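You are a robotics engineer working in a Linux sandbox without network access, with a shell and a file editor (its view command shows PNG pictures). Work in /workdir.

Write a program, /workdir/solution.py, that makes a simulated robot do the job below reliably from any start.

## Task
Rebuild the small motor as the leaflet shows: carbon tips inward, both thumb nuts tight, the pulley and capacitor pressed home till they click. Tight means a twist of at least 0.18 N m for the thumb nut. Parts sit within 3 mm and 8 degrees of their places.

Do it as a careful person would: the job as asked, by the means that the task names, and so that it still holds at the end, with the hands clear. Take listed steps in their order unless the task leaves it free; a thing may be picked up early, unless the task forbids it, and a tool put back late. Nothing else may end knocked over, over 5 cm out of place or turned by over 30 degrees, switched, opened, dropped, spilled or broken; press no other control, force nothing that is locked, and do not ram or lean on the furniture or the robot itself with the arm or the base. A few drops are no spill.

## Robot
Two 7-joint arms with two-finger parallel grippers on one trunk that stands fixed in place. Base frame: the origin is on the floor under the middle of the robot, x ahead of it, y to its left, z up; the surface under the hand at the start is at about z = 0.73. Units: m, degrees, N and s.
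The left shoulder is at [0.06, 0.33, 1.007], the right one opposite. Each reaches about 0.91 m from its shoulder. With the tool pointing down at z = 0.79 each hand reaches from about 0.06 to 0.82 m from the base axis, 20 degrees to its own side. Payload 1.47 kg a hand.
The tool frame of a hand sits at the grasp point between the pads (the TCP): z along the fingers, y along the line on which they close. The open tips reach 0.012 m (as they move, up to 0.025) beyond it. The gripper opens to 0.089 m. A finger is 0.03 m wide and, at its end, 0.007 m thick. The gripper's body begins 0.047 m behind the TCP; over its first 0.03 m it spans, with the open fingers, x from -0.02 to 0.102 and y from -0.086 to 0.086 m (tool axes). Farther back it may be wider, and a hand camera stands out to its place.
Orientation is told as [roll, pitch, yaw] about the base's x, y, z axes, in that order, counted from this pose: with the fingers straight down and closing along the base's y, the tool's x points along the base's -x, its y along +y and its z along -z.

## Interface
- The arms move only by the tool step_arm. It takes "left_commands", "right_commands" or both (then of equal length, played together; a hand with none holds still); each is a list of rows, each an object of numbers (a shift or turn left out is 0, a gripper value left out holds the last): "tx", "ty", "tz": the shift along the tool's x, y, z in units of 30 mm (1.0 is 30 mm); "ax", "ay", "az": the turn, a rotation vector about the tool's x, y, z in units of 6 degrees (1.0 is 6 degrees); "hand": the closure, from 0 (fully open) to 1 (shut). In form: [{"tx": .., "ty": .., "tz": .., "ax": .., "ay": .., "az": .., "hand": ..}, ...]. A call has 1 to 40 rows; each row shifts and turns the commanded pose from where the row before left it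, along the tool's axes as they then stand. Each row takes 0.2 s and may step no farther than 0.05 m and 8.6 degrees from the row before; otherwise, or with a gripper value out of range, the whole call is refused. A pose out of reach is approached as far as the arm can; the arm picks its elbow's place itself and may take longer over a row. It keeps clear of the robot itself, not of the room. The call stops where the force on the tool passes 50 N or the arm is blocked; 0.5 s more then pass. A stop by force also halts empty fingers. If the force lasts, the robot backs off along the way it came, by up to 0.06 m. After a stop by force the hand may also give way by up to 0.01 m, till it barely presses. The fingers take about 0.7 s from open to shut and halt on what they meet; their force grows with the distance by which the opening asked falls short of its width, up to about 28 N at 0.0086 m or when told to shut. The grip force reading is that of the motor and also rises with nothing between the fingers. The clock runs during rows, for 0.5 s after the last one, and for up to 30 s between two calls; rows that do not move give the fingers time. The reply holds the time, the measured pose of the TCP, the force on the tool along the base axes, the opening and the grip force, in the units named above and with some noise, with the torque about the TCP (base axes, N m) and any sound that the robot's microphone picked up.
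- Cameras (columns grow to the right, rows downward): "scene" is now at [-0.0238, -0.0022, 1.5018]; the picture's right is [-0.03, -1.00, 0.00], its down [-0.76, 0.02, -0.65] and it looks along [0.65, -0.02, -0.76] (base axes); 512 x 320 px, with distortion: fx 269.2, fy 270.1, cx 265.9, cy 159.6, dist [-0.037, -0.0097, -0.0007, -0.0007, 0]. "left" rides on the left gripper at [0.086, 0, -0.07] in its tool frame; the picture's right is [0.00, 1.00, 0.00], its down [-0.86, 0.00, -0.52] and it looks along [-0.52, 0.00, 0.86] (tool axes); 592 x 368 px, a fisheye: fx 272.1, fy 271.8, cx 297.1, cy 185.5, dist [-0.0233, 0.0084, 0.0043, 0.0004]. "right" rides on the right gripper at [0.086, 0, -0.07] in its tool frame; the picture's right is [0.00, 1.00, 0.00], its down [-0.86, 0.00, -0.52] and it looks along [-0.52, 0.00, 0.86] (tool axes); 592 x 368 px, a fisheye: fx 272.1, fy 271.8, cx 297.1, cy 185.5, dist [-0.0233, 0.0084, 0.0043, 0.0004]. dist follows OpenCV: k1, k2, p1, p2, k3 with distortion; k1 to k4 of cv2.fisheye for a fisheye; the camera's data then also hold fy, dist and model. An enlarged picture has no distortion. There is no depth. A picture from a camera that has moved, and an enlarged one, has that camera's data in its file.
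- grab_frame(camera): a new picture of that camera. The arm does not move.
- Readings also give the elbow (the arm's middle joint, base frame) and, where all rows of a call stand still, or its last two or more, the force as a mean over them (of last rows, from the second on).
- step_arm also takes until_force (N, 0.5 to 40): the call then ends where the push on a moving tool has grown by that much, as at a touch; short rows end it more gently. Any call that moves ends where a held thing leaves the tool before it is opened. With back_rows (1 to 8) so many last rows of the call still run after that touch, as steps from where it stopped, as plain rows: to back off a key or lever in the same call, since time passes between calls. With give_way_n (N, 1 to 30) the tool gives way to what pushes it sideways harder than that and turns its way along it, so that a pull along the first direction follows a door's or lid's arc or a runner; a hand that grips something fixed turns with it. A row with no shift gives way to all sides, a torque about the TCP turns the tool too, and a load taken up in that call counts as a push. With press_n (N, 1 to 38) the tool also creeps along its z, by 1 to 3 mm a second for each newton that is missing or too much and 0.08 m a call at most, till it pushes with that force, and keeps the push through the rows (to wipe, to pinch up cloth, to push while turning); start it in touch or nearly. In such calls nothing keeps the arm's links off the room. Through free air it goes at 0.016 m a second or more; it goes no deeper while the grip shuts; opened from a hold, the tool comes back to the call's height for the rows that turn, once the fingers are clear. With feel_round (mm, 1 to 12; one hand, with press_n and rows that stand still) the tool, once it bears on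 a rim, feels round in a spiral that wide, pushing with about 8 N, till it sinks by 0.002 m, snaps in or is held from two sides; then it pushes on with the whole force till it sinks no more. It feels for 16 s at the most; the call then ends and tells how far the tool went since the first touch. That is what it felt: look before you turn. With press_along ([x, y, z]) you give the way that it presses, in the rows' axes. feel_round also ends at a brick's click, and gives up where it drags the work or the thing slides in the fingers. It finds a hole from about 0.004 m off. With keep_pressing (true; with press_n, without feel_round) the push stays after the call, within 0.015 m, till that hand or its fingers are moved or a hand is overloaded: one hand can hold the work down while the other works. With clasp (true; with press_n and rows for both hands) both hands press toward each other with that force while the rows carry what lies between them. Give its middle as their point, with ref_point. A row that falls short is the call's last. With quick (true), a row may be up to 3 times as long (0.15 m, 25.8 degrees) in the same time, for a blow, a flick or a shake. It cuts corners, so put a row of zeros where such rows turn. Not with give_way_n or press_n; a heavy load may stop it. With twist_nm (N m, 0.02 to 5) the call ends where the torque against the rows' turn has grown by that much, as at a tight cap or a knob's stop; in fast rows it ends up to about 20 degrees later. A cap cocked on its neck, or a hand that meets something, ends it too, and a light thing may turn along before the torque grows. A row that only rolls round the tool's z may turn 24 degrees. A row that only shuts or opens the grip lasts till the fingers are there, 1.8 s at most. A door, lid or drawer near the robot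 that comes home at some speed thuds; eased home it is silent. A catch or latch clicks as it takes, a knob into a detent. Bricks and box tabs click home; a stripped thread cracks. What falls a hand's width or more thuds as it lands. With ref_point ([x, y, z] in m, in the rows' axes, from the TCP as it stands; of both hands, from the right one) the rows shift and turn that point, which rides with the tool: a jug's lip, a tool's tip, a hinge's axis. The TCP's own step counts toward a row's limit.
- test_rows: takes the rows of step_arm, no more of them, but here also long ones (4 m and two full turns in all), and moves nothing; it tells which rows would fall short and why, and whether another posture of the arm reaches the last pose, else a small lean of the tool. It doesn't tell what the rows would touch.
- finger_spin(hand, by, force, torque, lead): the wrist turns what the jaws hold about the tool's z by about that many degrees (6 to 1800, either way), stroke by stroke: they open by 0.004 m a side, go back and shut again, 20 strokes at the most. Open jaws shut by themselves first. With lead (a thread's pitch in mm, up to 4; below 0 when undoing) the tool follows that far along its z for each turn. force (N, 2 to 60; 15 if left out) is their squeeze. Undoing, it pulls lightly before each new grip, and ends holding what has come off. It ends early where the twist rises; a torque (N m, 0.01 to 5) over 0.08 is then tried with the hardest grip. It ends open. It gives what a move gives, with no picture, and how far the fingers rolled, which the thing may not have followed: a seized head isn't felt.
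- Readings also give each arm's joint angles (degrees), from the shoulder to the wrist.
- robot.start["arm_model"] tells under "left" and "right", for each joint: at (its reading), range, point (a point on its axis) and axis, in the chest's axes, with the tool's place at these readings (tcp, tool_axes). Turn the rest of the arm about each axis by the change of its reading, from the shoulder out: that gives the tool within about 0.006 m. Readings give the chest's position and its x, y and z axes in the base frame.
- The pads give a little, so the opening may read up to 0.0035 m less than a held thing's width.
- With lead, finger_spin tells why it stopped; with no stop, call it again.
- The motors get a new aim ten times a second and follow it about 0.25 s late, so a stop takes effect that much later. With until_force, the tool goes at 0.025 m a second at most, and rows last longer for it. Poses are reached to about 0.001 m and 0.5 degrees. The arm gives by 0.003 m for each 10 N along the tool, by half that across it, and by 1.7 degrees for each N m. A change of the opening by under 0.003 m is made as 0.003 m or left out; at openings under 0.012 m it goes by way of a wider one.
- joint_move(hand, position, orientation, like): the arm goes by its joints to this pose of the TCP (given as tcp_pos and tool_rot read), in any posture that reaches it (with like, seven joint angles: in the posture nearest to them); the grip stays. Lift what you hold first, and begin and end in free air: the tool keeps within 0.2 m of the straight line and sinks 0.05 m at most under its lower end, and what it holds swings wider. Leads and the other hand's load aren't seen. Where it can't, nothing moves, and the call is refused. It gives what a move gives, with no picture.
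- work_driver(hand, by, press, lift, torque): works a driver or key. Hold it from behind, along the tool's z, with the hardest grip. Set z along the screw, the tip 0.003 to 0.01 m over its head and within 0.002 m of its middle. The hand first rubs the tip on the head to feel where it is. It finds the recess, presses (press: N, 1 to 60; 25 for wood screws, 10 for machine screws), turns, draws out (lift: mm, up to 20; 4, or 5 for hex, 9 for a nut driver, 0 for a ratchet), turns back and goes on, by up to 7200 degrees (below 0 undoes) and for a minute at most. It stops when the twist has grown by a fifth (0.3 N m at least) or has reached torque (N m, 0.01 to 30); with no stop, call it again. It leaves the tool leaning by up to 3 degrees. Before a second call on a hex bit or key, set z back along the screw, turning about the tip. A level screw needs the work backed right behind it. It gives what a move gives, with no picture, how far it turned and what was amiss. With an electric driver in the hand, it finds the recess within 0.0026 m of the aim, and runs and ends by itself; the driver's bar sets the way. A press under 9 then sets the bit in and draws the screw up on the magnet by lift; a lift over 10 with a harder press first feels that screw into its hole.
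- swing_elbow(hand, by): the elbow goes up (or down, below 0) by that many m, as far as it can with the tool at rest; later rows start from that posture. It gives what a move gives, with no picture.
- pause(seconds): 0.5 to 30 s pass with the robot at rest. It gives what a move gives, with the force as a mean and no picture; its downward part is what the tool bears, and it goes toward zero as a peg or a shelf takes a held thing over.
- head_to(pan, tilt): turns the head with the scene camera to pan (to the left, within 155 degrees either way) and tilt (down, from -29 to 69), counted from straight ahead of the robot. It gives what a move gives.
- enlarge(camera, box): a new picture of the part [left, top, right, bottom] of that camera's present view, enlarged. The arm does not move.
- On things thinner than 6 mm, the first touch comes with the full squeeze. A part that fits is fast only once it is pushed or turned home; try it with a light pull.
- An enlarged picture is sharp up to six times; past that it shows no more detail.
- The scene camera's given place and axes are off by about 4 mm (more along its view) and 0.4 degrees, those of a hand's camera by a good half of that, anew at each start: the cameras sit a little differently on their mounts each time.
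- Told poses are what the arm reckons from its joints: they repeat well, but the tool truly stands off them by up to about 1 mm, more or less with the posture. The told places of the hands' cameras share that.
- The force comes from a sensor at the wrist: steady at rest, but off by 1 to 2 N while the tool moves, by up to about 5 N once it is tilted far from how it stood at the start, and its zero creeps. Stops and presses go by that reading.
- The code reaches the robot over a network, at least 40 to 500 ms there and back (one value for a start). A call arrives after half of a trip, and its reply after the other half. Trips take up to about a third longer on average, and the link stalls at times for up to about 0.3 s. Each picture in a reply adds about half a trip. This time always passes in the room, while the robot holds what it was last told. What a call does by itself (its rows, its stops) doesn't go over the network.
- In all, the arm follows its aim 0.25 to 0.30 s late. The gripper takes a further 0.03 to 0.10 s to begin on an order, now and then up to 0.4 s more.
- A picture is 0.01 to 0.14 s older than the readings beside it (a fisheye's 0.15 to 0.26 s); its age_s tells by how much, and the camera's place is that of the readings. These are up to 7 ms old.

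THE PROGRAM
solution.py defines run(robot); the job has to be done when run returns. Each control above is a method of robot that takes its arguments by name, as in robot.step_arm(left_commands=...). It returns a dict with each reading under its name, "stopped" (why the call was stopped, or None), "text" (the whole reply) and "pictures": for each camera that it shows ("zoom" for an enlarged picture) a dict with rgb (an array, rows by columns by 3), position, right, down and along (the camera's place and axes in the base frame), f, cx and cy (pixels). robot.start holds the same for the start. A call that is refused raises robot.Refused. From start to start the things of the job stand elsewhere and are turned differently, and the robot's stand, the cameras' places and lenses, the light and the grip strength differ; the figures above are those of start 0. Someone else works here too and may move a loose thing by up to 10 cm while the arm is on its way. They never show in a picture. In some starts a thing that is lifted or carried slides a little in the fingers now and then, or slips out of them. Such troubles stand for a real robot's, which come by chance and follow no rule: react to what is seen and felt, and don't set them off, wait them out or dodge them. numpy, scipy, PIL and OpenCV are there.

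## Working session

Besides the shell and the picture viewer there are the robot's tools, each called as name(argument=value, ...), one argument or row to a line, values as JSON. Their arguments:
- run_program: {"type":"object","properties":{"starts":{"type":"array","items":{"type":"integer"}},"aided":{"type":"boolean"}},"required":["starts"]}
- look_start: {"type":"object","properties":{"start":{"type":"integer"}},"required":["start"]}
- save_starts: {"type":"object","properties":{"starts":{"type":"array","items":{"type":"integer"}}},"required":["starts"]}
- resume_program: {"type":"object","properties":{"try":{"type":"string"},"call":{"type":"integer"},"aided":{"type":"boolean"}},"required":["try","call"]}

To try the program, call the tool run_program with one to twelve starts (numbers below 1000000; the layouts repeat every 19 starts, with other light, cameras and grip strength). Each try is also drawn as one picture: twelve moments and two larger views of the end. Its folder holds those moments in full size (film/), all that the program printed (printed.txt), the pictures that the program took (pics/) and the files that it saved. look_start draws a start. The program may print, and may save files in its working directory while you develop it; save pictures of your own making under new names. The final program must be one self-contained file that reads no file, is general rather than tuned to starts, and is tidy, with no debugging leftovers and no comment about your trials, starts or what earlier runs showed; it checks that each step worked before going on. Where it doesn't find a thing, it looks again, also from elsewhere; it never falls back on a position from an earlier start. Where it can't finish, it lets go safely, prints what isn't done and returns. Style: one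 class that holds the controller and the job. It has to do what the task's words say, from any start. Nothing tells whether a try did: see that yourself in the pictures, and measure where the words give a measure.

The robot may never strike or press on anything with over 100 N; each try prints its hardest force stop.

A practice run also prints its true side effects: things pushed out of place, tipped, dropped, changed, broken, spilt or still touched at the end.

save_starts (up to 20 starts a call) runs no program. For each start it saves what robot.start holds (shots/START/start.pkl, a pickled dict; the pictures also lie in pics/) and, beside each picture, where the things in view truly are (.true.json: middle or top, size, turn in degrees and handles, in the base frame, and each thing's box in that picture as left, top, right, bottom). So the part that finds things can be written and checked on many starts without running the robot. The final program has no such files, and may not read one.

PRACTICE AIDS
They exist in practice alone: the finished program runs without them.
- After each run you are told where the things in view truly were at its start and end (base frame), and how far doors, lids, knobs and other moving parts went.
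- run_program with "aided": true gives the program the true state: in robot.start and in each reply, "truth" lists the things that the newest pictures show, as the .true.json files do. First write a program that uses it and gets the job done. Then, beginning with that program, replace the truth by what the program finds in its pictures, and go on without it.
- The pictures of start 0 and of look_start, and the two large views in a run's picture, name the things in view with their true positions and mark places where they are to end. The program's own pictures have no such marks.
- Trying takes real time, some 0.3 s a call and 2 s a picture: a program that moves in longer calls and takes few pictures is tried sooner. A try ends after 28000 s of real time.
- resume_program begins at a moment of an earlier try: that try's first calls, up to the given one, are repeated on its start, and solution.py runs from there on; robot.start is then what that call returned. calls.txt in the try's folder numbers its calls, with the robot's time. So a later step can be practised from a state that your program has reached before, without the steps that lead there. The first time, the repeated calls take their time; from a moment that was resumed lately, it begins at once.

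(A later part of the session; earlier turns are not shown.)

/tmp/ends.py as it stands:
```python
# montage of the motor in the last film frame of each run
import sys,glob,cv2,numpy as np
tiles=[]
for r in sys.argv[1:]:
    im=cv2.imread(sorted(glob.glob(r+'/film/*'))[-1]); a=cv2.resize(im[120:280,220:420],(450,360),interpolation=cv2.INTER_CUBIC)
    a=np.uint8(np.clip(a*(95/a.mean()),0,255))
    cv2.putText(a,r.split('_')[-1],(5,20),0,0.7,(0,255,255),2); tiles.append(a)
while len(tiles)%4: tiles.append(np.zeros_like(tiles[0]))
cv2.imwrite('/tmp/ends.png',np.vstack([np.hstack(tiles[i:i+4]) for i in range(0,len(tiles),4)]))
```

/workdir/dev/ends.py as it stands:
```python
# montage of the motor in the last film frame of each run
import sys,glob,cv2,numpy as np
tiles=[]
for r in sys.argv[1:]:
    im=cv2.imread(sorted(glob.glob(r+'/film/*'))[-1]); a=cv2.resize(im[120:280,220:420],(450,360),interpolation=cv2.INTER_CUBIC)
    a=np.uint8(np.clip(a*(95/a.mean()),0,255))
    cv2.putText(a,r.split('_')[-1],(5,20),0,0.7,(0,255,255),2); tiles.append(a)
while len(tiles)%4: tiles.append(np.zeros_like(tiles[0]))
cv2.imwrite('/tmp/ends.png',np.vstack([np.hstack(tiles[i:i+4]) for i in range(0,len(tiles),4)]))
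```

run_program(
  starts=[211,212,213,214,215,216,217,218,219,220,221,222],
  aided=false,
)

```text
start 211: the program ran to its end; ended at 1459 s after 513 calls; force stops 0; side effects: none; picture: runs/039_start211/film.png
truly, at the start (base frame, m): ball bearing middle [0.514, 0.328, 0.743], turned -154.0 degrees; ball bearing middle [0.557, -0.02, 0.743], turned 66.0 degrees; brush plate middle [0.484, 0.442, 0.751], turned -83.0 degrees; brush holder middle [0.393, 0.445, 0.746], turned 97.0 degrees; brush holder middle [0.467, 0.355, 0.747], turned -176.0 degrees; spacer sleeve middle [0.522, 0.28, 0.754], turned 165.0 degrees; spacer sleeve middle [0.419, 0.368, 0.754], turned 67.0 degrees; spacer sleeve middle [0.427, -0.04, 0.754], turned -55.0 degrees; spacer sleeve middle [0.493, -0.256, 0.754], turned 62.0 degrees; small stator middle [0.619, 0.542, 0.758], turned 33.0 degrees; wound rotor middle [0.668, -0.28, 0.8], turned 14.0 degrees; cooling fan middle [0.632, -0.199, 0.748], turned -89.0 degrees; bearing bracket middle [0.551, -0.166, 0.753], turned -89.0 degrees; washer middle [0.493, -0.102, 0.748], turned -89.0 degrees; washer middle [0.494, -0.152, 0.748], turned -89.0 degrees; thumb nut middle [0.447, -0.102, 0.747], turned -89.0 degrees
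truly, at the end (base frame, m): ball bearing middle [0.555, 0.15, 0.748], turned -75.0 degrees; ball bearing middle [0.555, 0.15, 0.861], turned 32.0 degrees; brush plate middle [0.555, 0.15, 0.764], turned -90.0 degrees; brush holder middle [0.528, 0.15, 0.773], turned 89.0 degrees; brush holder middle [0.582, 0.15, 0.773], turned -90.0 degrees; spacer sleeve middle [0.555, 0.11, 0.78], turned 154.0 degrees; spacer sleeve middle [0.555, 0.11, 0.834], turned -22.0 degrees; spacer sleeve middle [0.556, 0.19, 0.834], turned -86.0 degrees; spacer sleeve middle [0.556, 0.19, 0.78], turned 2.0 degrees; small stator middle [0.555, 0.15, 0.807], turned -90.0 degrees; wound rotor middle [0.555, 0.15, 0.815], turned 56.0 degrees; cooling fan middle [0.554, 0.15, 0.839], turned -15.0 degrees; bearing bracket middle [0.555, 0.15, 0.855], turned -90.0 degrees; washer middle [0.555, 0.19, 0.858], turned -115.0 degrees; washer middle [0.555, 0.11, 0.858], turned -115.0 degrees; thumb nut middle [0.555, 0.19, 0.867], turned -129.0 degrees
[409] the left hand was stopped: stopped in row 5 (left hand): the held thing left the tool; the commanded pose is now the measured one
[475] joint_move was refused: it found no way there; nothing moved
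built 19 t 1459.4 calls 513 cpu 303

start 212: the program ran to its end; ended at 1591 s after 483 calls; force stops 0; side effects: none; picture: runs/039_start212/film.png
truly, at the start (base frame, m): ball bearing middle [0.515, 0.069, 0.739], turned -121.0 degrees; ball bearing middle [0.676, -0.244, 0.743], turned -153.0 degrees; brush plate middle [0.59, 0.27, 0.751], turned -90.0 degrees; brush holder middle [0.651, 0.185, 0.747], turned -89.0 degrees; brush holder middle [0.487, 0.215, 0.736], turned -25.0 degrees; spacer sleeve middle [0.519, 0.186, 0.754], turned -3.0 degrees; spacer sleeve middle [0.656, 0.066, 0.745], turned -80.0 degrees; spacer sleeve middle [0.637, -0.298, 0.754], turned 88.0 degrees; spacer sleeve middle [0.512, -0.457, 0.736], turned 1.0 degrees; small stator middle [0.786, 0.325, 0.758], turned 120.0 degrees; wound rotor middle [0.781, -0.452, 0.8], turned -53.0 degrees; cooling fan middle [0.73, -0.385, 0.748], turned -90.0 degrees; bearing bracket middle [0.65, -0.397, 0.751], turned 110.0 degrees; washer middle [0.593, -0.285, 0.748], turned -90.0 degrees; washer middle [0.593, -0.335, 0.748], turned -90.0 degrees; thumb nut middle [0.527, -0.295, 0.747], turned -173.0 degrees
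truly, at the end (base frame, m): ball bearing middle [0.655, -0.05, 0.748], turned -25.0 degrees; ball bearing middle [0.655, -0.05, 0.861], turned -149.0 degrees; brush plate middle [0.655, -0.05, 0.764], turned -90.0 degrees; brush holder middle [0.627, -0.05, 0.773], turned 90.0 degrees; brush holder middle [0.682, -0.05, 0.773], turned -90.0 degrees; spacer sleeve middle [0.655, -0.01, 0.78], turned -69.0 degrees; spacer sleeve middle [0.654, -0.01, 0.834], turned -18.0 degrees; spacer sleeve middle [0.655, -0.09, 0.78], turned 127.0 degrees; spacer sleeve middle [0.654, -0.09, 0.834], turned -171.0 degrees; small stator middle [0.655, -0.05, 0.807], turned 89.0 degrees; wound rotor middle [0.655, -0.05, 0.815], turned -7.0 degrees; cooling fan middle [0.654, -0.05, 0.839], turned -16.0 degrees; bearing bracket middle [0.655, -0.05, 0.855], turned -90.0 degrees; washer middle [0.655, -0.01, 0.858], turned 22.0 degrees; washer middle [0.655, -0.09, 0.858], turned 64.0 degrees; thumb nut middle [0.655, -0.09, 0.867], turned 139.0 degrees
[261] joint_move was refused: it found no way there; nothing moved
[382] the fingers did not close on the nut
[470] the base is not where it was
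built 19 t 1590.4 calls 483 cpu 235

start 213: the program ran to its end; ended at 1342 s after 448 calls; force stops 0; side effects: none; picture: runs/039_start213/film.png
truly, at the start (base frame, m): ball bearing middle [0.42, 0.143, 0.743], turned -95.0 degrees; ball bearing middle [0.518, -0.209, 0.743], turned 121.0 degrees; brush plate middle [0.49, 0.27, 0.751], turned -90.0 degrees; brush holder middle [0.55, 0.127, 0.747], turned 32.0 degrees; brush holder middle [0.379, 0.062, 0.738], turned -175.0 degrees; spacer sleeve middle [0.476, 0.082, 0.754], turned -17.0 degrees; spacer sleeve middle [0.568, 0.315, 0.754], turned -32.0 degrees; spacer sleeve middle [0.554, -0.256, 0.754], turned 69.0 degrees; spacer sleeve middle [0.386, -0.186, 0.745], turned -161.0 degrees; small stator middle [0.655, 0.322, 0.762], turned -137.0 degrees; wound rotor middle [0.684, -0.284, 0.809], turned -30.0 degrees; cooling fan middle [0.639, -0.382, 0.748], turned -91.0 degrees; bearing bracket middle [0.56, -0.345, 0.753], turned -91.0 degrees; washer middle [0.504, -0.279, 0.748], turned -91.0 degrees; washer middle [0.503, -0.329, 0.748], turned -91.0 degrees; thumb nut middle [0.436, -0.243, 0.747], turned -142.0 degrees
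truly, at the end (base frame, m): ball bearing middle [0.555, -0.05, 0.748], turned -156.0 degrees; ball bearing middle [0.555, -0.05, 0.861], turned 141.0 degrees; brush plate middle [0.555, -0.05, 0.764], turned -90.0 degrees; brush holder middle [0.527, -0.05, 0.773], turned 89.0 degrees; brush holder middle [0.582, -0.05, 0.773], turned -90.0 degrees; spacer sleeve middle [0.555, -0.01, 0.78], turned -154.0 degrees; spacer sleeve middle [0.555, -0.01, 0.834], turned -120.0 degrees; spacer sleeve middle [0.555, -0.09, 0.78], turned 48.0 degrees; spacer sleeve middle [0.554, -0.091, 0.834], turned 165.0 degrees; small stator middle [0.555, -0.05, 0.807], turned 90.0 degrees; wound rotor middle [0.555, -0.05, 0.815], turned -1.0 degrees; cooling fan middle [0.555, -0.05, 0.839], turned -30.0 degrees; bearing bracket middle [0.555, -0.05, 0.855], turned 90.0 degrees; washer middle [0.555, -0.09, 0.858], turned 68.0 degrees; washer middle [0.555, -0.01, 0.858], turned 68.0 degrees; thumb nut middle [0.555, -0.09, 0.867], turned -154.0 degrees
built 19 t 1342.0 calls 448 cpu 246

start 214: the program ran to its end; ended at 1477 s after 510 calls; force stops 0; side effects: none; picture: runs/039_start214/film.png
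truly, at the start (base frame, m): ball bearing middle [0.578, 0.243, 0.745], turned 132.0 degrees; ball bearing middle [0.638, -0.134, 0.743], turned -175.0 degrees; brush plate middle [0.628, 0.393, 0.751], turned -94.0 degrees; brush holder middle [0.546, 0.386, 0.747], turned 142.0 degrees; brush holder middle [0.659, 0.204, 0.747], turned 25.0 degrees; spacer sleeve middle [0.566, 0.313, 0.754], turned -178.0 degrees; spacer sleeve middle [0.707, 0.211, 0.754], turned -135.0 degrees; spacer sleeve middle [0.562, -0.288, 0.754], turned 156.0 degrees; spacer sleeve middle [0.601, -0.09, 0.754], turned 126.0 degrees; small stator middle [0.781, 0.446, 0.762], turned 77.0 degrees; wound rotor middle [0.836, -0.203, 0.8], turned -120.0 degrees; cooling fan middle [0.765, -0.288, 0.748], turned -94.0 degrees; bearing bracket middle [0.688, -0.248, 0.753], turned -94.0 degrees; washer middle [0.635, -0.18, 0.748], turned -94.0 degrees; washer middle [0.632, -0.23, 0.748], turned -94.0 degrees; thumb nut middle [0.698, -0.108, 0.747], turned 35.0 degrees
truly, at the end (base frame, m): ball bearing middle [0.705, 0.05, 0.861], turned 119.0 degrees; ball bearing middle [0.705, 0.05, 0.748], turned -141.0 degrees; brush plate middle [0.705, 0.05, 0.764], turned -90.0 degrees; brush holder middle [0.678, 0.049, 0.773], turned 90.0 degrees; brush holder middle [0.732, 0.05, 0.773], turned -89.0 degrees; spacer sleeve middle [0.705, 0.09, 0.834], turned 174.0 degrees; spacer sleeve middle [0.705, 0.01, 0.834], turned -137.0 degrees; spacer sleeve middle [0.705, 0.01, 0.78], turned 125.0 degrees; spacer sleeve middle [0.705, 0.09, 0.78], turned 128.0 degrees; small stator middle [0.705, 0.05, 0.807], turned -89.0 degrees; wound rotor middle [0.705, 0.05, 0.815], turned -106.0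 degrees; cooling fan middle [0.705, 0.05, 0.839], turned -46.0 degrees; bearing bracket middle [0.705, 0.05, 0.855], turned -90.0 degrees; washer middle [0.705, 0.09, 0.858], turned 7.0 degrees; washer middle [0.705, 0.01, 0.858], turned 23.0 degrees; thumb nut middle [0.705, 0.01, 0.867], turned -32.0 degrees
[388] the fingers did not close on the nut
built 19 t 1477.1 calls 510 cpu 256

start 215: the program ran to its end; ended at 1426 s after 455 calls; force stops 0; side effects: none; picture: runs/039_start215/film.png
truly, at the start (base frame, m): ball bearing middle [0.386, 0.26, 0.734], turned 41.0 degrees; ball bearing middle [0.473, -0.155, 0.743], turned 84.0 degrees; brush plate middle [0.49, 0.37, 0.751], turned -90.0 degrees; brush holder middle [0.508, 0.231, 0.747], turned 6.0 degrees; brush holder middle [0.465, 0.258, 0.747], turned 93.0 degrees; spacer sleeve middle [0.399, 0.162, 0.745], turned 99.0 degrees; spacer sleeve middle [0.573, 0.297, 0.754], turned -104.0 degrees; spacer sleeve middle [0.51, -0.132, 0.754], turned -94.0 degrees; spacer sleeve middle [0.475, -0.062, 0.745], turned 52.0 degrees; small stator middle [0.658, 0.417, 0.762], turned -71.0 degrees; wound rotor middle [0.696, -0.235, 0.8], turned -19.0 degrees; cooling fan middle [0.63, -0.297, 0.748], turned -90.0 degrees; bearing bracket middle [0.549, -0.262, 0.753], turned -90.0 degrees; washer middle [0.492, -0.197, 0.748], turned -90.0 degrees; washer middle [0.492, -0.247, 0.748], turned -90.0 degrees; thumb nut middle [0.412, -0.154, 0.747], turned -26.0 degrees
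truly, at the end (base frame, m): ball bearing middle [0.555, 0.049, 0.861], turned 29.0 degrees; ball bearing middle [0.555, 0.049, 0.748], turned -13.0 degrees; brush plate middle [0.555, 0.05, 0.764], turned -90.0 degrees; brush holder middle [0.581, 0.049, 0.773], turned -90.0 degrees; brush holder middle [0.528, 0.05, 0.773], turned 90.0 degrees; spacer sleeve middle [0.555, 0.01, 0.78], turned 54.0 degrees; spacer sleeve middle [0.554, 0.09, 0.834], turned -178.0 degrees; spacer sleeve middle [0.555, 0.01, 0.834], turned -65.0 degrees; spacer sleeve middle [0.554, 0.09, 0.78], turned 76.0 degrees; small stator middle [0.555, 0.05, 0.807], turned -90.0 degrees; wound rotor middle [0.555, 0.049, 0.815], turned -3.0 degrees; cooling fan middle [0.555, 0.049, 0.839], turned -30.0 degrees; bearing bracket middle [0.555, 0.05, 0.855], turned -90.0 degrees; washer middle [0.555, 0.09, 0.858], turned 60.0 degrees; washer middle [0.555, 0.009, 0.858], turned 66.0 degrees; thumb nut middle [0.555, 0.09, 0.867], turned -56.0 degrees
[47] the fingers did not close on the bearing
[442] joint_move was refused: it found no way there; nothing moved
built 19 t 1425.4 calls 455 cpu 235

start 216: the program ran to its end; ended at 1581 s after 480 calls; force stops 0; side effects: none; picture: runs/039_start216/film.png
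truly, at the start (base frame, m): ball bearing middle [0.631, 0.246, 0.743], turned 155.0 degrees; ball bearing middle [0.599, -0.054, 0.743], turned -176.0 degrees; brush plate middle [0.59, 0.42, 0.751], turned -90.0 degrees; brush holder middle [0.515, 0.221, 0.744], turned -157.0 degrees; brush holder middle [0.588, 0.323, 0.747], turned -66.0 degrees; spacer sleeve middle [0.68, 0.212, 0.745], turned -177.0 degrees; spacer sleeve middle [0.494, 0.323, 0.745], turned 131.0 degrees; spacer sleeve middle [0.677, -0.111, 0.754], turned -40.0 degrees; spacer sleeve middle [0.673, -0.037, 0.754], turned 176.0 degrees; small stator middle [0.777, 0.419, 0.762], turned -123.0 degrees; wound rotor middle [0.864, -0.117, 0.749], turned -89.0 degrees; cooling fan middle [0.728, -0.235, 0.748], turned -92.0 degrees; bearing bracket middle [0.649, -0.197, 0.753], turned -92.0 degrees; washer middle [0.595, -0.13, 0.748], turned -92.0 degrees; washer middle [0.593, -0.179, 0.748], turned -92.0 degrees; thumb nut middle [0.52, -0.144, 0.747], turned 31.0 degrees
truly, at the end (base frame, m): ball bearing middle [0.655, 0.1, 0.861], turned 60.0 degrees; ball bearing middle [0.655, 0.1, 0.748], turned -172.0 degrees; brush plate middle [0.655, 0.1, 0.764], turned -90.0 degrees; brush holder middle [0.627, 0.1, 0.773], turned 91.0 degrees; brush holder middle [0.682, 0.1, 0.773], turned -90.0 degrees; spacer sleeve middle [0.655, 0.14, 0.834], turned 56.0 degrees; spacer sleeve middle [0.655, 0.06, 0.834], turned 76.0 degrees; spacer sleeve middle [0.654, 0.14, 0.78], turned -22.0 degrees; spacer sleeve middle [0.655, 0.059, 0.78], turned 174.0 degrees; small stator middle [0.655, 0.099, 0.807], turned 90.0 degrees; wound rotor middle [0.655, 0.099, 0.815], turned -93.0 degrees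; cooling fan middle [0.656, 0.099, 0.839], turned -75.0 degrees; bearing bracket middle [0.655, 0.099, 0.855], turned -90.0 degrees; washer middle [0.655, 0.14, 0.858], turned -82.0 degrees; washer middle [0.655, 0.06, 0.858], turned 23.0 degrees; thumb nut middle [0.655, 0.14, 0.867], turned -17.0 degrees
[214] the base is not where it was
built 19 t 1581.2 calls 480 cpu 228

start 217: the program ran to its end; ended at 1441 s after 482 calls; force stops 0; side effects: none; picture: runs/039_start217/film.png
truly, at the start (base frame, m): ball bearing middle [0.385, 0.179, 0.734], turned 64.0 degrees; ball bearing middle [0.45, -0.177, 0.745], turned 30.0 degrees; brush plate middle [0.49, 0.32, 0.751], turned -90.0 degrees; brush holder middle [0.576, 0.215, 0.747], turned 57.0 degrees; brush holder middle [0.415, 0.103, 0.738], turned 103.0 degrees; spacer sleeve middle [0.459, 0.213, 0.754], turned -73.0 degrees; spacer sleeve middle [0.488, 0.135, 0.754], turned -153.0 degrees; spacer sleeve middle [0.535, -0.17, 0.754], turned -90.0 degrees; spacer sleeve middle [0.387, -0.157, 0.736], turned 86.0 degrees; small stator middle [0.667, 0.352, 0.762], turned -67.0 degrees; wound rotor middle [0.626, -0.199, 0.809], turned -90.0 degrees; cooling fan middle [0.63, -0.335, 0.748], turned -90.0 degrees; bearing bracket middle [0.531, -0.294, 0.753], turned -58.0 degrees; washer middle [0.493, -0.235, 0.748], turned -90.0 degrees; washer middle [0.493, -0.285, 0.748], turned -90.0 degrees; thumb nut middle [0.447, -0.347, 0.747], turned 137.0 degrees
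truly, at the end (base frame, m): ball bearing middle [0.555, 0.0, 0.861], turned 59.0 degrees; ball bearing middle [0.555, 0.0, 0.748], turned -21.0 degrees; brush plate middle [0.555, -0.001, 0.764], turned -90.0 degrees; brush holder middle [0.528, -0.001, 0.773], turned 90.0 degrees; brush holder middle [0.583, 0.0, 0.773], turned -90.0 degrees; spacer sleeve middle [0.555, -0.04, 0.78], turned -119.0 degrees; spacer sleeve middle [0.555, 0.04, 0.78], turned 114.0 degrees; spacer sleeve middle [0.554, 0.04, 0.834], turned -81.0 degrees; spacer sleeve middle [0.555, -0.04, 0.834], turned -7.0 degrees; small stator middle [0.555, 0.0, 0.807], turned -90.0 degrees; wound rotor middle [0.554, 0.0, 0.815], turned -74.0 degrees; cooling fan middle [0.554, 0.0, 0.839], turned -30.0 degrees; bearing bracket middle [0.555, 0.0, 0.855], turned 89.0 degrees; washer middle [0.555, -0.04, 0.858], turned -67.0 degrees; washer middle [0.555, 0.04, 0.858], turned 67.0 degrees; thumb nut middle [0.555, 0.04, 0.867], turned 165.0 degrees
[45] the fingers did not close on the bearing
[260] joint_move was refused: it found no way there; nothing moved
[470] joint_move was refused: it found no way there; nothing moved
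built 19 t 1440.6 calls 482 cpu 250

start 218: the program ran to its end; ended at 1499 s after 474 calls; force stops 0; side effects: none; picture: runs/039_start218/film.png
truly, at the start (base frame, m): ball bearing middle [0.489, 0.305, 0.739], turned 62.0 degrees; ball bearing middle [0.641, -0.288, 0.743], turned 60.0 degrees; brush plate middle [0.586, 0.293, 0.751], turned -88.0 degrees; brush holder middle [0.508, 0.108, 0.747], turned -166.0 degrees; brush holder middle [0.702, 0.11, 0.747], turned -91.0 degrees; spacer sleeve middle [0.657, 0.175, 0.754], turned 89.0 degrees; spacer sleeve middle [0.516, 0.205, 0.754], turned 6.0 degrees; spacer sleeve middle [0.553, -0.223, 0.754], turned 100.0 degrees; spacer sleeve middle [0.488, -0.245, 0.736], turned 79.0 degrees; small stator middle [0.738, 0.345, 0.762], turned 40.0 degrees; wound rotor middle [0.786, -0.425, 0.8], turned -64.0 degrees; cooling fan middle [0.719, -0.419, 0.748], turned -96.0 degrees; bearing bracket middle [0.643, -0.376, 0.753], turned -96.0 degrees; washer middle [0.593, -0.305, 0.748], turned -96.0 degrees; washer middle [0.588, -0.355, 0.748], turned -96.0 degrees; thumb nut middle [0.547, -0.301, 0.747], turned -96.0 degrees
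truly, at the end (base frame, m): ball bearing middle [0.655, -0.05, 0.748], turned -165.0 degrees; ball bearing middle [0.655, -0.05, 0.861], turned 83.0 degrees; brush plate middle [0.655, -0.05, 0.764], turned -90.0 degrees; brush holder middle [0.683, -0.05, 0.773], turned -90.0 degrees; brush holder middle [0.629, -0.05, 0.773], turned 90.0 degrees; spacer sleeve middle [0.655, -0.09, 0.78], turned 89.0 degrees; spacer sleeve middle [0.654, -0.01, 0.834], turned 5.0 degrees; spacer sleeve middle [0.655, -0.01, 0.78], turned 116.0 degrees; spacer sleeve middle [0.655, -0.09, 0.834], turned 142.0 degrees; small stator middle [0.655, -0.051, 0.807], turned -90.0 degrees; wound rotor middle [0.655, -0.05, 0.815], turned -24.0 degrees; cooling fan middle [0.655, -0.05, 0.839], turned -29.0 degrees; bearing bracket middle [0.655, -0.05, 0.855], turned -90.0 degrees; washer middle [0.654, -0.01, 0.858], turned 22.0 degrees; washer middle [0.654, -0.09, 0.858], turned 22.0 degrees; thumb nut middle [0.655, -0.09, 0.867], turned -109.0 degrees
[236] the sleeve does not lie as it did
[257] joint_move was refused: it found no way there; nothing moved
[375] the right hand was stopped: stopped in row 5 (right hand): the held thing left the tool; the commanded pose is now the measured one
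built 19 t 1499.2 calls 474 cpu 224

start 219: the program ran to its end; ended at 1332 s after 436 calls; force stops 0; side effects: none; picture: runs/039_start219/film.png
truly, at the start (base frame, m): ball bearing middle [0.407, 0.254, 0.734], turned 28.0 degrees; ball bearing middle [0.423, -0.034, 0.743], turned 147.0 degrees; brush plate middle [0.485, 0.496, 0.751], turned -90.0 degrees; brush holder middle [0.387, 0.45, 0.742], turned -123.0 degrees; brush holder middle [0.41, 0.403, 0.747], turned 162.0 degrees; spacer sleeve middle [0.552, 0.537, 0.754], turned -165.0 degrees; spacer sleeve middle [0.53, 0.415, 0.754], turned 2.0 degrees; spacer sleeve middle [0.513, -0.025, 0.754], turned 83.0 degrees; spacer sleeve middle [0.412, 0.036, 0.745], turned 26.0 degrees; small stator middle [0.664, 0.535, 0.762], turned -10.0 degrees; wound rotor middle [0.657, -0.073, 0.809], turned -90.0 degrees; cooling fan middle [0.614, -0.211, 0.748], turned -93.0 degrees; bearing bracket middle [0.537, -0.171, 0.753], turned -93.0 degrees; washer middle [0.483, -0.103, 0.748], turned -93.0 degrees; washer middle [0.48, -0.153, 0.748], turned -93.0 degrees; thumb nut middle [0.437, -0.1, 0.747], turned -93.0 degrees
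truly, at the end (base frame, m): ball bearing middle [0.555, 0.15, 0.861], turned 23.0 degrees; ball bearing middle [0.555, 0.15, 0.748], turned -136.0 degrees; brush plate middle [0.555, 0.15, 0.764], turned -90.0 degrees; brush holder middle [0.582, 0.15, 0.773], turned -90.0 degrees; brush holder middle [0.528, 0.15, 0.773], turned 90.0 degrees; spacer sleeve middle [0.555, 0.11, 0.78], turned 161.0 degrees; spacer sleeve middle [0.555, 0.11, 0.834], turned -89.0 degrees; spacer sleeve middle [0.556, 0.19, 0.78], turned 97.0 degrees; spacer sleeve middle [0.555, 0.19, 0.834], turned 9.0 degrees; small stator middle [0.555, 0.15, 0.807], turned -90.0 degrees; wound rotor middle [0.555, 0.15, 0.815], turned -75.0 degrees; cooling fan middle [0.554, 0.15, 0.839], turned -31.0 degrees; bearing bracket middle [0.555, 0.149, 0.855], turned -90.0 degrees; washer middle [0.556, 0.19, 0.858], turned -125.0 degrees; washer middle [0.555, 0.11, 0.858], turned -122.0 degrees; thumb nut middle [0.555, 0.19, 0.867], turned -141.0 degrees
built 19 t 1331.6 calls 436 cpu 234

start 220: the program ran to its end; ended at 1442 s after 453 calls; force stops 0; side effects: none; picture: runs/039_start220/film.png
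truly, at the start (base frame, m): ball bearing middle [0.399, 0.301, 0.741], turned -146.0 degrees; ball bearing middle [0.47, -0.17, 0.746], turned -90.0 degrees; brush plate middle [0.49, 0.32, 0.751], turned -90.0 degrees; brush holder middle [0.491, 0.174, 0.747], turned -114.0 degrees; brush holder middle [0.461, 0.108, 0.738], turned 128.0 degrees; spacer sleeve middle [0.446, 0.241, 0.754], turned -150.0 degrees; spacer sleeve middle [0.376, 0.239, 0.745], turned -134.0 degrees; spacer sleeve middle [0.499, -0.346, 0.754], turned 99.0 degrees; spacer sleeve middle [0.484, -0.112, 0.745], turned -106.0 degrees; small stator middle [0.626, 0.285, 0.762], turned -60.0 degrees; wound rotor middle [0.704, -0.19, 0.8], turned 14.0 degrees; cooling fan middle [0.63, -0.335, 0.748], turned -90.0 degrees; bearing bracket middle [0.514, -0.26, 0.755], turned -90.0 degrees; washer middle [0.492, -0.235, 0.748], turned -92.0 degrees; washer middle [0.493, -0.285, 0.748], turned -90.0 degrees; thumb nut middle [0.516, -0.157, 0.747], turned -16.0 degrees
truly, at the end (base frame, m): ball bearing middle [0.555, 0.0, 0.748], turned 31.0 degrees; ball bearing middle [0.555, 0.0, 0.861], turned -75.0 degrees; brush plate middle [0.555, 0.0, 0.764], turned -90.0 degrees; brush holder middle [0.582, 0.0, 0.773], turned -91.0 degrees; brush holder middle [0.528, 0.0, 0.773], turned 90.0 degrees; spacer sleeve middle [0.555, -0.04, 0.78], turned 149.0 degrees; spacer sleeve middle [0.555, -0.039, 0.834], turned 121.0 degrees; spacer sleeve middle [0.554, 0.04, 0.834], turned -173.0 degrees; spacer sleeve middle [0.555, 0.04, 0.78], turned -96.0 degrees; small stator middle [0.555, 0.001, 0.807], turned -90.0 degrees; wound rotor middle [0.554, 0.0, 0.815], turned 29.0 degrees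; cooling fan middle [0.554, 0.0, 0.839], turned -31.0 degrees; bearing bracket middle [0.555, 0.0, 0.855], turned 90.0 degrees; washer middle [0.554, -0.04, 0.858], turned 43.0 degrees; washer middle [0.555, 0.04, 0.858], turned 38.0 degrees; thumb nut middle [0.555, 0.04, 0.867], turned -66.0 degrees
[298] the washer is not where it was
[419] joint_move was refused: it found no way there; nothing moved
built 19 t 1441.7 calls 453 cpu 254

start 221: the program ran to its end; ended at 1439 s after 456 calls; force stops 0; side effects: none; picture: runs/039_start221/film.png
truly, at the start (base frame, m): ball bearing middle [0.559, 0.204, 0.734], turned -19.0 degrees; ball bearing middle [0.522, -0.073, 0.743], turned -19.0 degrees; brush plate middle [0.567, 0.423, 0.751], turned -89.0 degrees; brush holder middle [0.667, 0.363, 0.747], turned 43.0 degrees; brush holder middle [0.487, 0.238, 0.747], turned -12.0 degrees; spacer sleeve middle [0.488, 0.362, 0.754], turned -56.0 degrees; spacer sleeve middle [0.604, 0.211, 0.745], turned -70.0 degrees; spacer sleeve middle [0.555, -0.178, 0.754], turned 178.0 degrees; spacer sleeve middle [0.699, -0.081, 0.754], turned 65.0 degrees; small stator middle [0.711, 0.465, 0.762], turned 95.0 degrees; wound rotor middle [0.767, -0.303, 0.8], turned 10.0 degrees; cooling fan middle [0.73, -0.235, 0.748], turned -90.0 degrees; bearing bracket middle [0.643, -0.161, 0.752], turned -102.0 degrees; washer middle [0.593, -0.135, 0.748], turned -90.0 degrees; washer middle [0.593, -0.185, 0.748], turned -90.0 degrees; thumb nut middle [0.547, -0.135, 0.747], turned -90.0 degrees
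truly, at the end (base frame, m): ball bearing middle [0.655, 0.1, 0.861], turned 47.0 degrees; ball bearing middle [0.655, 0.101, 0.748], turned -60.0 degrees; brush plate middle [0.655, 0.1, 0.764], turned -90.0 degrees; brush holder middle [0.628, 0.1, 0.773], turned 91.0 degrees; brush holder middle [0.682, 0.1, 0.773], turned -90.0 degrees; spacer sleeve middle [0.655, 0.14, 0.834], turned -129.0 degrees; spacer sleeve middle [0.654, 0.14, 0.78], turned -98.0 degrees; spacer sleeve middle [0.655, 0.06, 0.78], turned 164.0 degrees; spacer sleeve middle [0.655, 0.06, 0.834], turned 114.0 degrees; small stator middle [0.655, 0.1, 0.807], turned -90.0 degrees; wound rotor middle [0.655, 0.1, 0.815], turned 35.0 degrees; cooling fan middle [0.655, 0.1, 0.839], turned -30.0 degrees; bearing bracket middle [0.655, 0.1, 0.855], turned -90.0 degrees; washer middle [0.655, 0.14, 0.858], turned -82.0 degrees; washer middle [0.655, 0.06, 0.858], turned 23.0 degrees; thumb nut middle [0.655, 0.14, 0.867], turned -125.0 degrees
[108] the holder does not lie as it did
built 19 t 1439.2 calls 456 cpu 203

start 222: the program ran to its end; ended at 1461 s after 469 calls; force stops 0; side effects: none; picture: runs/039_start222/film.png
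truly, at the start (base frame, m): ball bearing middle [0.635, 0.187, 0.743], turned -177.0 degrees; ball bearing middle [0.52, -0.22, 0.746], turned -90.0 degrees; brush plate middle [0.54, 0.27, 0.751], turned -90.0 degrees; brush holder middle [0.473, 0.064, 0.738], turned 124.0 degrees; brush holder middle [0.459, 0.245, 0.747], turned 12.0 degrees; spacer sleeve middle [0.595, 0.086, 0.754], turned 6.0 degrees; spacer sleeve middle [0.46, 0.144, 0.754], turned -43.0 degrees; spacer sleeve middle [0.602, -0.235, 0.754], turned -176.0 degrees; spacer sleeve middle [0.527, -0.161, 0.736], turned -8.0 degrees; small stator middle [0.722, 0.248, 0.762], turned 103.0 degrees; wound rotor middle [0.692, -0.454, 0.8], turned -7.0 degrees; cooling fan middle [0.68, -0.385, 0.748], turned -90.0 degrees; bearing bracket middle [0.61, -0.316, 0.753], turned 96.0 degrees; washer middle [0.543, -0.285, 0.748], turned -90.0 degrees; washer middle [0.543, -0.335, 0.748], turned -90.0 degrees; thumb nut middle [0.478, -0.321, 0.747], turned 108.0 degrees
truly, at the end (base frame, m): ball bearing middle [0.605, -0.051, 0.861], turned -151.0 degrees; ball bearing middle [0.605, -0.05, 0.748], turned -45.0 degrees; brush plate middle [0.604, -0.05, 0.764], turned -90.0 degrees; brush holder middle [0.577, -0.05, 0.773], turned 90.0 degrees; brush holder middle [0.631, -0.05, 0.773], turned -90.0 degrees; spacer sleeve middle [0.604, -0.09, 0.78], turned 4.0 degrees; spacer sleeve middle [0.604, -0.01, 0.78], turned -84.0 degrees; spacer sleeve middle [0.605, -0.01, 0.834], turned -150.0 degrees; spacer sleeve middle [0.605, -0.09, 0.834], turned 29.0 degrees; small stator middle [0.605, -0.05, 0.807], turned 90.0 degrees; wound rotor middle [0.604, -0.051, 0.815], turned 44.0 degrees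; cooling fan middle [0.605, -0.051, 0.839], turned -15.0 degrees; bearing bracket middle [0.605, -0.05, 0.855], turned -90.0 degrees; washer middle [0.605, -0.09, 0.858], turned 66.0 degrees; washer middle [0.605, -0.01, 0.858], turned 60.0 degrees; thumb nut middle [0.605, -0.09, 0.867], turned 121.0 degrees
[40] the bearing does not lie as it did
[270] joint_move was refused: it found no way there; nothing moved
built 19 t 1461.1 calls 469 cpu 250
```

```bash
cd /workdir && ls && ls runs | tail -5 && cat dev/mk.py && python dev/ends.py runs/039_* 
```

```text
__pycache__
dev
dev_ctx10
dev_ctx11
dev_ctx12
dev_ctx4
dev_ctx5
dev_ctx6
dev_ctx8
dev_ctx9
pics
runs
shots
solution.py
start0
039_start218
039_start219
039_start220
039_start221
039_start222
# usage: mk.py final | mk.py dev UNTIL [state.pkl ...] [exp.py]
import sys,zlib,base64
D='/workdir/dev/'
head='"""Rebuilds the small motor as its leaflet shows. Lengths are in mm and angles in degrees, unless said otherwise."""\n'
s=head+'\n\n'.join(open(D+f+'.py').read() for f in 'a_geom b_shapes c_vision d_parts e_find f_plan g_job'.split())
if sys.argv[1]=='dev':
    s+=open(D+'z_dev.py').read()+'UNTIL=%s\nSTATES=%r\n'%(sys.argv[2],[base64.b64encode(zlib.compress(open(f,'rb').read())).decode() for f in sys.argv[3:] if f.endswith('.pkl')])
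    for f in sys.argv[3:]:
        if f.endswith('.py'): s+=open(f).read()
compile(s,'s','exec'); open('/workdir/solution.py','w').write(s); print(len(s.split('\n')),'lines')
```

```bash
cd /workdir && for d in runs/039_*; do echo $d snaps $(grep -ac 'heard: snap' $d/log.txt); grep -a 'finger [lr]' $d/log.txt | cut -c1-220 | tail -4; done
```

```text
runs/039_start211 snaps 2
[439 1154]   finger l 0 {'by': 1800, 'force': 15, 'torque': 0.3, 'lead': 1.0} [554.9 189.8 895.2] F [-0.4  0.1 -0.6] M [ 0.02 -0.05  0.01] w37.3  fingers rolled: 397.0 strokes: 8 stopped: the twist at the wrist rose to t
[458 1251]   finger l 0 {'by': 1800, 'force': 15, 'torque': 0.3, 'lead': 1.0} [554.8 109.9 896.4] F [-0.4  0.2 -0.5] M [ 0.   -0.05  0.  ] w39.2  fingers rolled: 1040.0 strokes: 7 1040.0
[461 1312]   finger l 0 {'by': 1800, 'force': 15, 'torque': 0.3, 'lead': 1.0} [555.2 108.9 892.5] F [-0.3  0.6 -0.3] M [-0.06 -0.02  0.  ] w38.0  fingers rolled: 930.0 strokes: 6 930.0
[464 1349]   finger l 0 {'by': 1800, 'force': 15, 'torque': 0.3, 'lead': 1.0} [555.4 110.1 895.2] F [-0.2  0.2  0. ] M [ 0.   -0.03  0.01] w38.0  fingers rolled: 253.0 strokes: 4 stopped: the twist at the wrist rose to t
runs/039_start212 snaps 2
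[408 1236]   finger r 0 {'by': 1800, 'force': 15, 'torque': 0.3, 'lead': 1.0} [655.  -10.4 895.1] F [0.5 0.2 0.3] M [-0.06  0.06  0.  ] w37.5  fingers rolled: 231.0 strokes: 5 stopped: the twist at the wrist rose to the 
[427 1341]   finger r 0 {'by': 1800, 'force': 15, 'torque': 0.3, 'lead': 1.0} [655.1 -90.1 898.1] F [0.2 0.  0.2] M [-0.02  0.01  0.  ] w38.1  fingers rolled: 1090.0 strokes: 7 1090.0
[430 1404]   finger r 0 {'by': 1800, 'force': 15, 'torque': 0.3, 'lead': 1.0} [655.4 -90.1 891.9] F [0.6 0.  0.2] M [-0.02  0.07  0.  ] w38.1  fingers rolled: 900.0 strokes: 6 900.0
[435 1453]   finger r 0 {'by': 1800, 'force': 15, 'torque': 0.3, 'lead': 1.0} [654.8 -89.4 894.5] F [0.2 0.5 0.6] M [-0.09  0.01  0.  ] w38.1  fingers rolled: 216.0 strokes: 5 stopped: the twist at the wrist rose to the 
runs/039_start213 snaps 2
[371 1001]   finger r 0 {'by': 1800, 'force': 15, 'torque': 0.3, 'lead': 1.0} [555.7  -9.5 894.8] F [0.  1.3 0.3] M [-0.21 -0.01 -0.01] w38.0  fingers rolled: 228.0 strokes: 5 stopped: the twist at the wrist rose to the 
[388 1092]   finger r 0 {'by': 1800, 'force': 15, 'torque': 0.3, 'lead': 1.0} [555.2 -90.2 896.6] F [0.2 1.1 0.1] M [-0.19  0.02 -0.01] w38.8  fingers rolled: 1080.0 strokes: 7 1080.0
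[391 1153]   finger r 0 {'by': 1800, 'force': 15, 'torque': 0.3, 'lead': 1.0} [555.3 -89.9 891.2] F [0.2 0.8 0.1] M [-0.13  0.02 -0.01] w38.4  fingers rolled: 900.0 strokes: 6 900.0
[394 1197]   finger r 0 {'by': 1800, 'force': 15, 'torque': 0.3, 'lead': 1.0} [555.1 -90.5 895. ] F [0.3 1.  0.6] M [-0.17  0.04  0.  ] w38.0  fingers rolled: 215.0 strokes: 5 stopped: the twist at the wrist rose to the 
runs/039_start214 snaps 2
[416 1084]   finger l 0 {'by': 1800, 'force': 15, 'torque': 0.3, 'lead': 1.0} [705.2  90.2 894.4] F [-0.6  0.1  0.5] M [-0.01 -0.09  0.  ] w38.0  fingers rolled: 101.0 strokes: 3 stopped: the twist at the wrist rose to t
[451 1234]   finger l 0 {'by': 1800, 'force': 15, 'torque': 0.3, 'lead': 1.0} [704.5  10.6 896.6] F [ 0.3 -0.1  0.4] M [ 0.    0.05 -0.02] w38.0  fingers rolled: 1030.0 strokes: 7 1030.0
[454 1295]   finger l 0 {'by': 1800, 'force': 15, 'torque': 0.3, 'lead': 1.0} [703.8  11.  893. ] F [0.3 0.2 0.6] M [-0.04  0.06 -0.01] w38.0  fingers rolled: 900.0 strokes: 6 900.0
[457 1333]   finger l 0 {'by': 1800, 'force': 15, 'torque': 0.3, 'lead': 1.0} [704.   11.1 895.5] F [ 0.4 -0.1  0.5] M [ 0.    0.08 -0.01] w38.0  fingers rolled: 280.0 strokes: 4 stopped: the twist at the wrist rose to t
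runs/039_start215 snaps 2
[382 1096]   finger r 0 {'by': 1800, 'force': 15, 'torque': 0.3, 'lead': 1.0} [554.9  89.9 893.6] F [ 0.2 -0.1  0.3] M [ 0.01  0.   -0.01] w39.2  fingers rolled: 255.0 strokes: 4 stopped: the twist at the wrist rose to t
[401 1197]   finger r 0 {'by': 1800, 'force': 15, 'torque': 0.3, 'lead': 1.0} [556.1  10.6 896.3] F [ 0.  -0.1  0.2] M [ 0.01 -0.03 -0.01] w38.0  fingers rolled: 1090.0 strokes: 7 1090.0
[404 1259]   finger r 0 {'by': 1800, 'force': 15, 'torque': 0.3, 'lead': 1.0} [554.8   9.6 892.9] F [ 0.2 -0.2  0.3] M [ 0.02  0.01 -0.01] w38.0  fingers rolled: 900.0 strokes: 6 900.0
[407 1295]   finger r 0 {'by': 1800, 'force': 15, 'torque': 0.3, 'lead': 1.0} [554.6  10.  893.5] F [ 0.  -0.4  0.1] M [ 0.04 -0.04 -0.01] w38.0  fingers rolled: 208.0 strokes: 4 stopped: the twist at the wrist rose to t
runs/039_start216 snaps 2
[393 1202]   finger l 0 {'by': 1800, 'force': 15, 'torque': 0.3, 'lead': 1.0} [654.8 140.7 895.1] F [ 0.3 -0.1 -0.2] M [0.06 0.03 0.04] w38.1  fingers rolled: 253.0 strokes: 4 stopped: the twist at the wrist rose to the 
[411 1304]   finger r 0 {'by': 1800, 'force': 15, 'torque': 0.3, 'lead': 1.0} [654.6  59.8 898.3] F [-1.4  1.3  0.7] M [-0.2  -0.22  0.  ] w38.7  fingers rolled: 1070.0 strokes: 7 1070.0
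[415 1368]   finger r 0 {'by': 1800, 'force': 15, 'torque': 0.3, 'lead': 1.0} [654.8  60.5 893.9] F [-1.4  1.4  0.8] M [-0.2  -0.22  0.01] w38.1  fingers rolled: 900.0 strokes: 6 900.0
[419 1408]   finger r 0 {'by': 1800, 'force': 15, 'torque': 0.3, 'lead': 1.0} [654.2  59.4 895. ] F [-1.   1.5  0.6] M [-0.23 -0.16 -0.01] w38.1  fingers rolled: 227.0 strokes: 4 stopped: the twist at the wrist rose to t
runs/039_start217 snaps 2
[399 1071]   finger r 0 {'by': 1800, 'force': 15, 'torque': 0.3, 'lead': 1.0} [555.5  39.8 895.2] F [ 0.6  0.8 -1. ] M [-0.14  0.1   0.01] w38.4  fingers rolled: 205.0 strokes: 4 stopped: the twist at the wrist rose to t
[416 1166]   finger r 0 {'by': 1800, 'force': 15, 'torque': 0.3, 'lead': 1.0} [555.7 -40.5 896.6] F [ 1.1  0.7 -0.8] M [-0.14  0.17  0.02] w38.1  fingers rolled: 1080.0 strokes: 7 1080.0
[419 1228]   finger r 0 {'by': 1800, 'force': 15, 'torque': 0.3, 'lead': 1.0} [555.4 -40.6 892.2] F [ 1.2  0.9 -0.9] M [-0.15  0.19  0.02] w38.1  fingers rolled: 900.0 strokes: 6 900.0
[422 1266]   finger r 0 {'by': 1800, 'force': 15, 'torque': 0.3, 'lead': 1.0} [555.  -40.4 893.9] F [ 1.2  0.9 -0.5] M [-0.15  0.19  0.01] w38.1  fingers rolled: 226.0 strokes: 4 stopped: the twist at the wrist rose to t
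runs/039_start218 snaps 2
[406 1182]   finger r 0 {'by': 1800, 'force': 15, 'torque': 0.3, 'lead': 1.0} [654.6 -10.7 895.4] F [-0.2 -0.7 -0.6] M [ 0.1  -0.02  0.01] w37.8  fingers rolled: 227.0 strokes: 5 stopped: the twist at the wrist rose to t
[425 1283]   finger r 0 {'by': 1800, 'force': 15, 'torque': 0.3, 'lead': 1.0} [655.4 -90.5 897.3] F [-0.5 -0.7 -0.6] M [ 0.1  -0.07  0.01] w37.8  fingers rolled: 1100.0 strokes: 7 1100.0
[428 1346]   finger r 0 {'by': 1800, 'force': 15, 'torque': 0.3, 'lead': 1.0} [654.7 -90.8 892.4] F [-0.2 -0.6 -0.5] M [ 0.07 -0.03  0.01] w37.8  fingers rolled: 890.0 strokes: 6 890.0
[431 1384]   finger r 0 {'by': 1800, 'force': 15, 'torque': 0.3, 'lead': 1.0} [654.7 -90.5 893.9] F [-0.4 -0.5 -0.8] M [ 0.07 -0.05  0.01] w37.8  fingers rolled: 227.0 strokes: 4 stopped: the twist at the wrist rose to t
runs/039_start219 snaps 2
[372 1032]   finger l 0 {'by': 1800, 'force': 15, 'torque': 0.3, 'lead': 1.0} [554.8 189.7 893.5] F [ 0.5 -1.2  0. ] M [0.19 0.09 0.  ] w37.9  fingers rolled: 289.0 strokes: 5 stopped: the twist at the wrist rose to the 
[391 1133]   finger l 0 {'by': 1800, 'force': 15, 'torque': 0.3, 'lead': 1.0} [555.9 108.8 896.1] F [ 0.3 -1.3 -0.1] M [0.21 0.06 0.  ] w39.1  fingers rolled: 1070.0 strokes: 7 1070.0
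[394 1196]   finger l 0 {'by': 1800, 'force': 15, 'torque': 0.3, 'lead': 1.0} [555.1 109.4 893.3] F [ 0.6 -1.   0.1] M [0.15 0.09 0.  ] w37.9  fingers rolled: 900.0 strokes: 6 900.0
[397 1234]   finger l 0 {'by': 1800, 'force': 15, 'torque': 0.3, 'lead': 1.0} [554.9 110.2 896. ] F [ 0.6 -1.2  0.1] M [0.18 0.09 0.  ] w37.9  fingers rolled: 227.0 strokes: 4 stopped: the twist at the wrist rose to the 
runs/039_start220 snaps 2
[369 1059]   finger l 0 {'by': 1800, 'force': 15, 'torque': 0.3, 'lead': 1.0} [555.4  40.1 894.9] F [-0.1  0.4  0.3] M [-0.1  -0.02  0.02] w38.0  fingers rolled: 238.0 strokes: 5 stopped: the twist at the wrist rose to t
[388 1163]   finger r 0 {'by': 1800, 'force': 15, 'torque': 0.3, 'lead': 1.0} [555.6 -39.9 896.4] F [-0.5  0.2  0.1] M [-0.04 -0.08  0.01] w39.3  fingers rolled: 1080.0 strokes: 7 1080.0
[391 1225]   finger r 0 {'by': 1800, 'force': 15, 'torque': 0.3, 'lead': 1.0} [555.1 -40.7 891.8] F [ 0.   0.7 -0.3] M [-0.11  0.01  0.02] w38.0  fingers rolled: 900.0 strokes: 6 900.0
[396 1272]   finger r 0 {'by': 1800, 'force': 15, 'torque': 0.3, 'lead': 1.0} [555.  -39.6 895. ] F [ 0.2  0.6 -0.4] M [-0.1   0.04  0.02] w38.0  fingers rolled: 212.0 strokes: 5 stopped: the twist at the wrist rose to t
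runs/039_start221 snaps 2
[380 1090]   finger l 0 {'by': 1800, 'force': 15, 'torque': 0.3, 'lead': 1.0} [655.5 139.6 894.3] F [ 0.   0.5 -0.1] M [-0.05 -0.01 -0.01] w38.0  fingers rolled: 253.0 strokes: 4 stopped: the twist at the wrist rose to t
[400 1201]   finger l 0 {'by': 1800, 'force': 15, 'torque': 0.3, 'lead': 1.0} [655.6  58.6 896.6] F [0.2 0.7 0. ] M [-0.09  0.03 -0.01] w39.2  fingers rolled: 1050.0 strokes: 7 1050.0
[404 1265]   finger l 0 {'by': 1800, 'force': 15, 'torque': 0.3, 'lead': 1.0} [655.9  58.8 891.6] F [ 0.2  0.8 -0.1] M [-0.11  0.05 -0.02] w38.0  fingers rolled: 900.0 strokes: 6 900.0
[407 1310]   finger l 0 {'by': 1800, 'force': 15, 'torque': 0.3, 'lead': 1.0} [655.3  59.4 894. ] F [ 0.1  1.  -0.3] M [-0.14  0.03 -0.01] w38.0  fingers rolled: 259.0 strokes: 5 stopped: the twist at the wrist rose to t
runs/039_start222 snaps 2
[399 1138]   finger r 0 {'by': 1800, 'force': 15, 'torque': 0.3, 'lead': 1.0} [604.3  -9.5 894.5] F [-0.4 -1.1  0. ] M [ 0.14 -0.09 -0.01] w37.8  fingers rolled: 182.0 strokes: 4 stopped: the twist at the wrist rose to t
[418 1240]   finger r 0 {'by': 1800, 'force': 15, 'torque': 0.3, 'lead': 1.0} [604.9 -89.3 895.8] F [-0.4 -0.8  0.1] M [ 0.09 -0.08 -0.01] w37.8  fingers rolled: 1100.0 strokes: 7 1100.0
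[423 1305]   finger r 0 {'by': 1800, 'force': 15, 'torque': 0.3, 'lead': 1.0} [604.2 -89.6 892.1] F [ 0.  -0.6  0.3] M [ 0.06 -0.03 -0.02] w37.8  fingers rolled: 900.0 strokes: 6 900.0
[426 1340]   finger r 0 {'by': 1800, 'force': 15, 'torque': 0.3, 'lead': 1.0} [604.4 -89.3 894.1] F [-0.5 -0.5  0.2] M [ 0.04 -0.09 -0.02] w37.8  fingers rolled: 182.0 strokes: 4 stopped: the twist at the wrist rose to t
```

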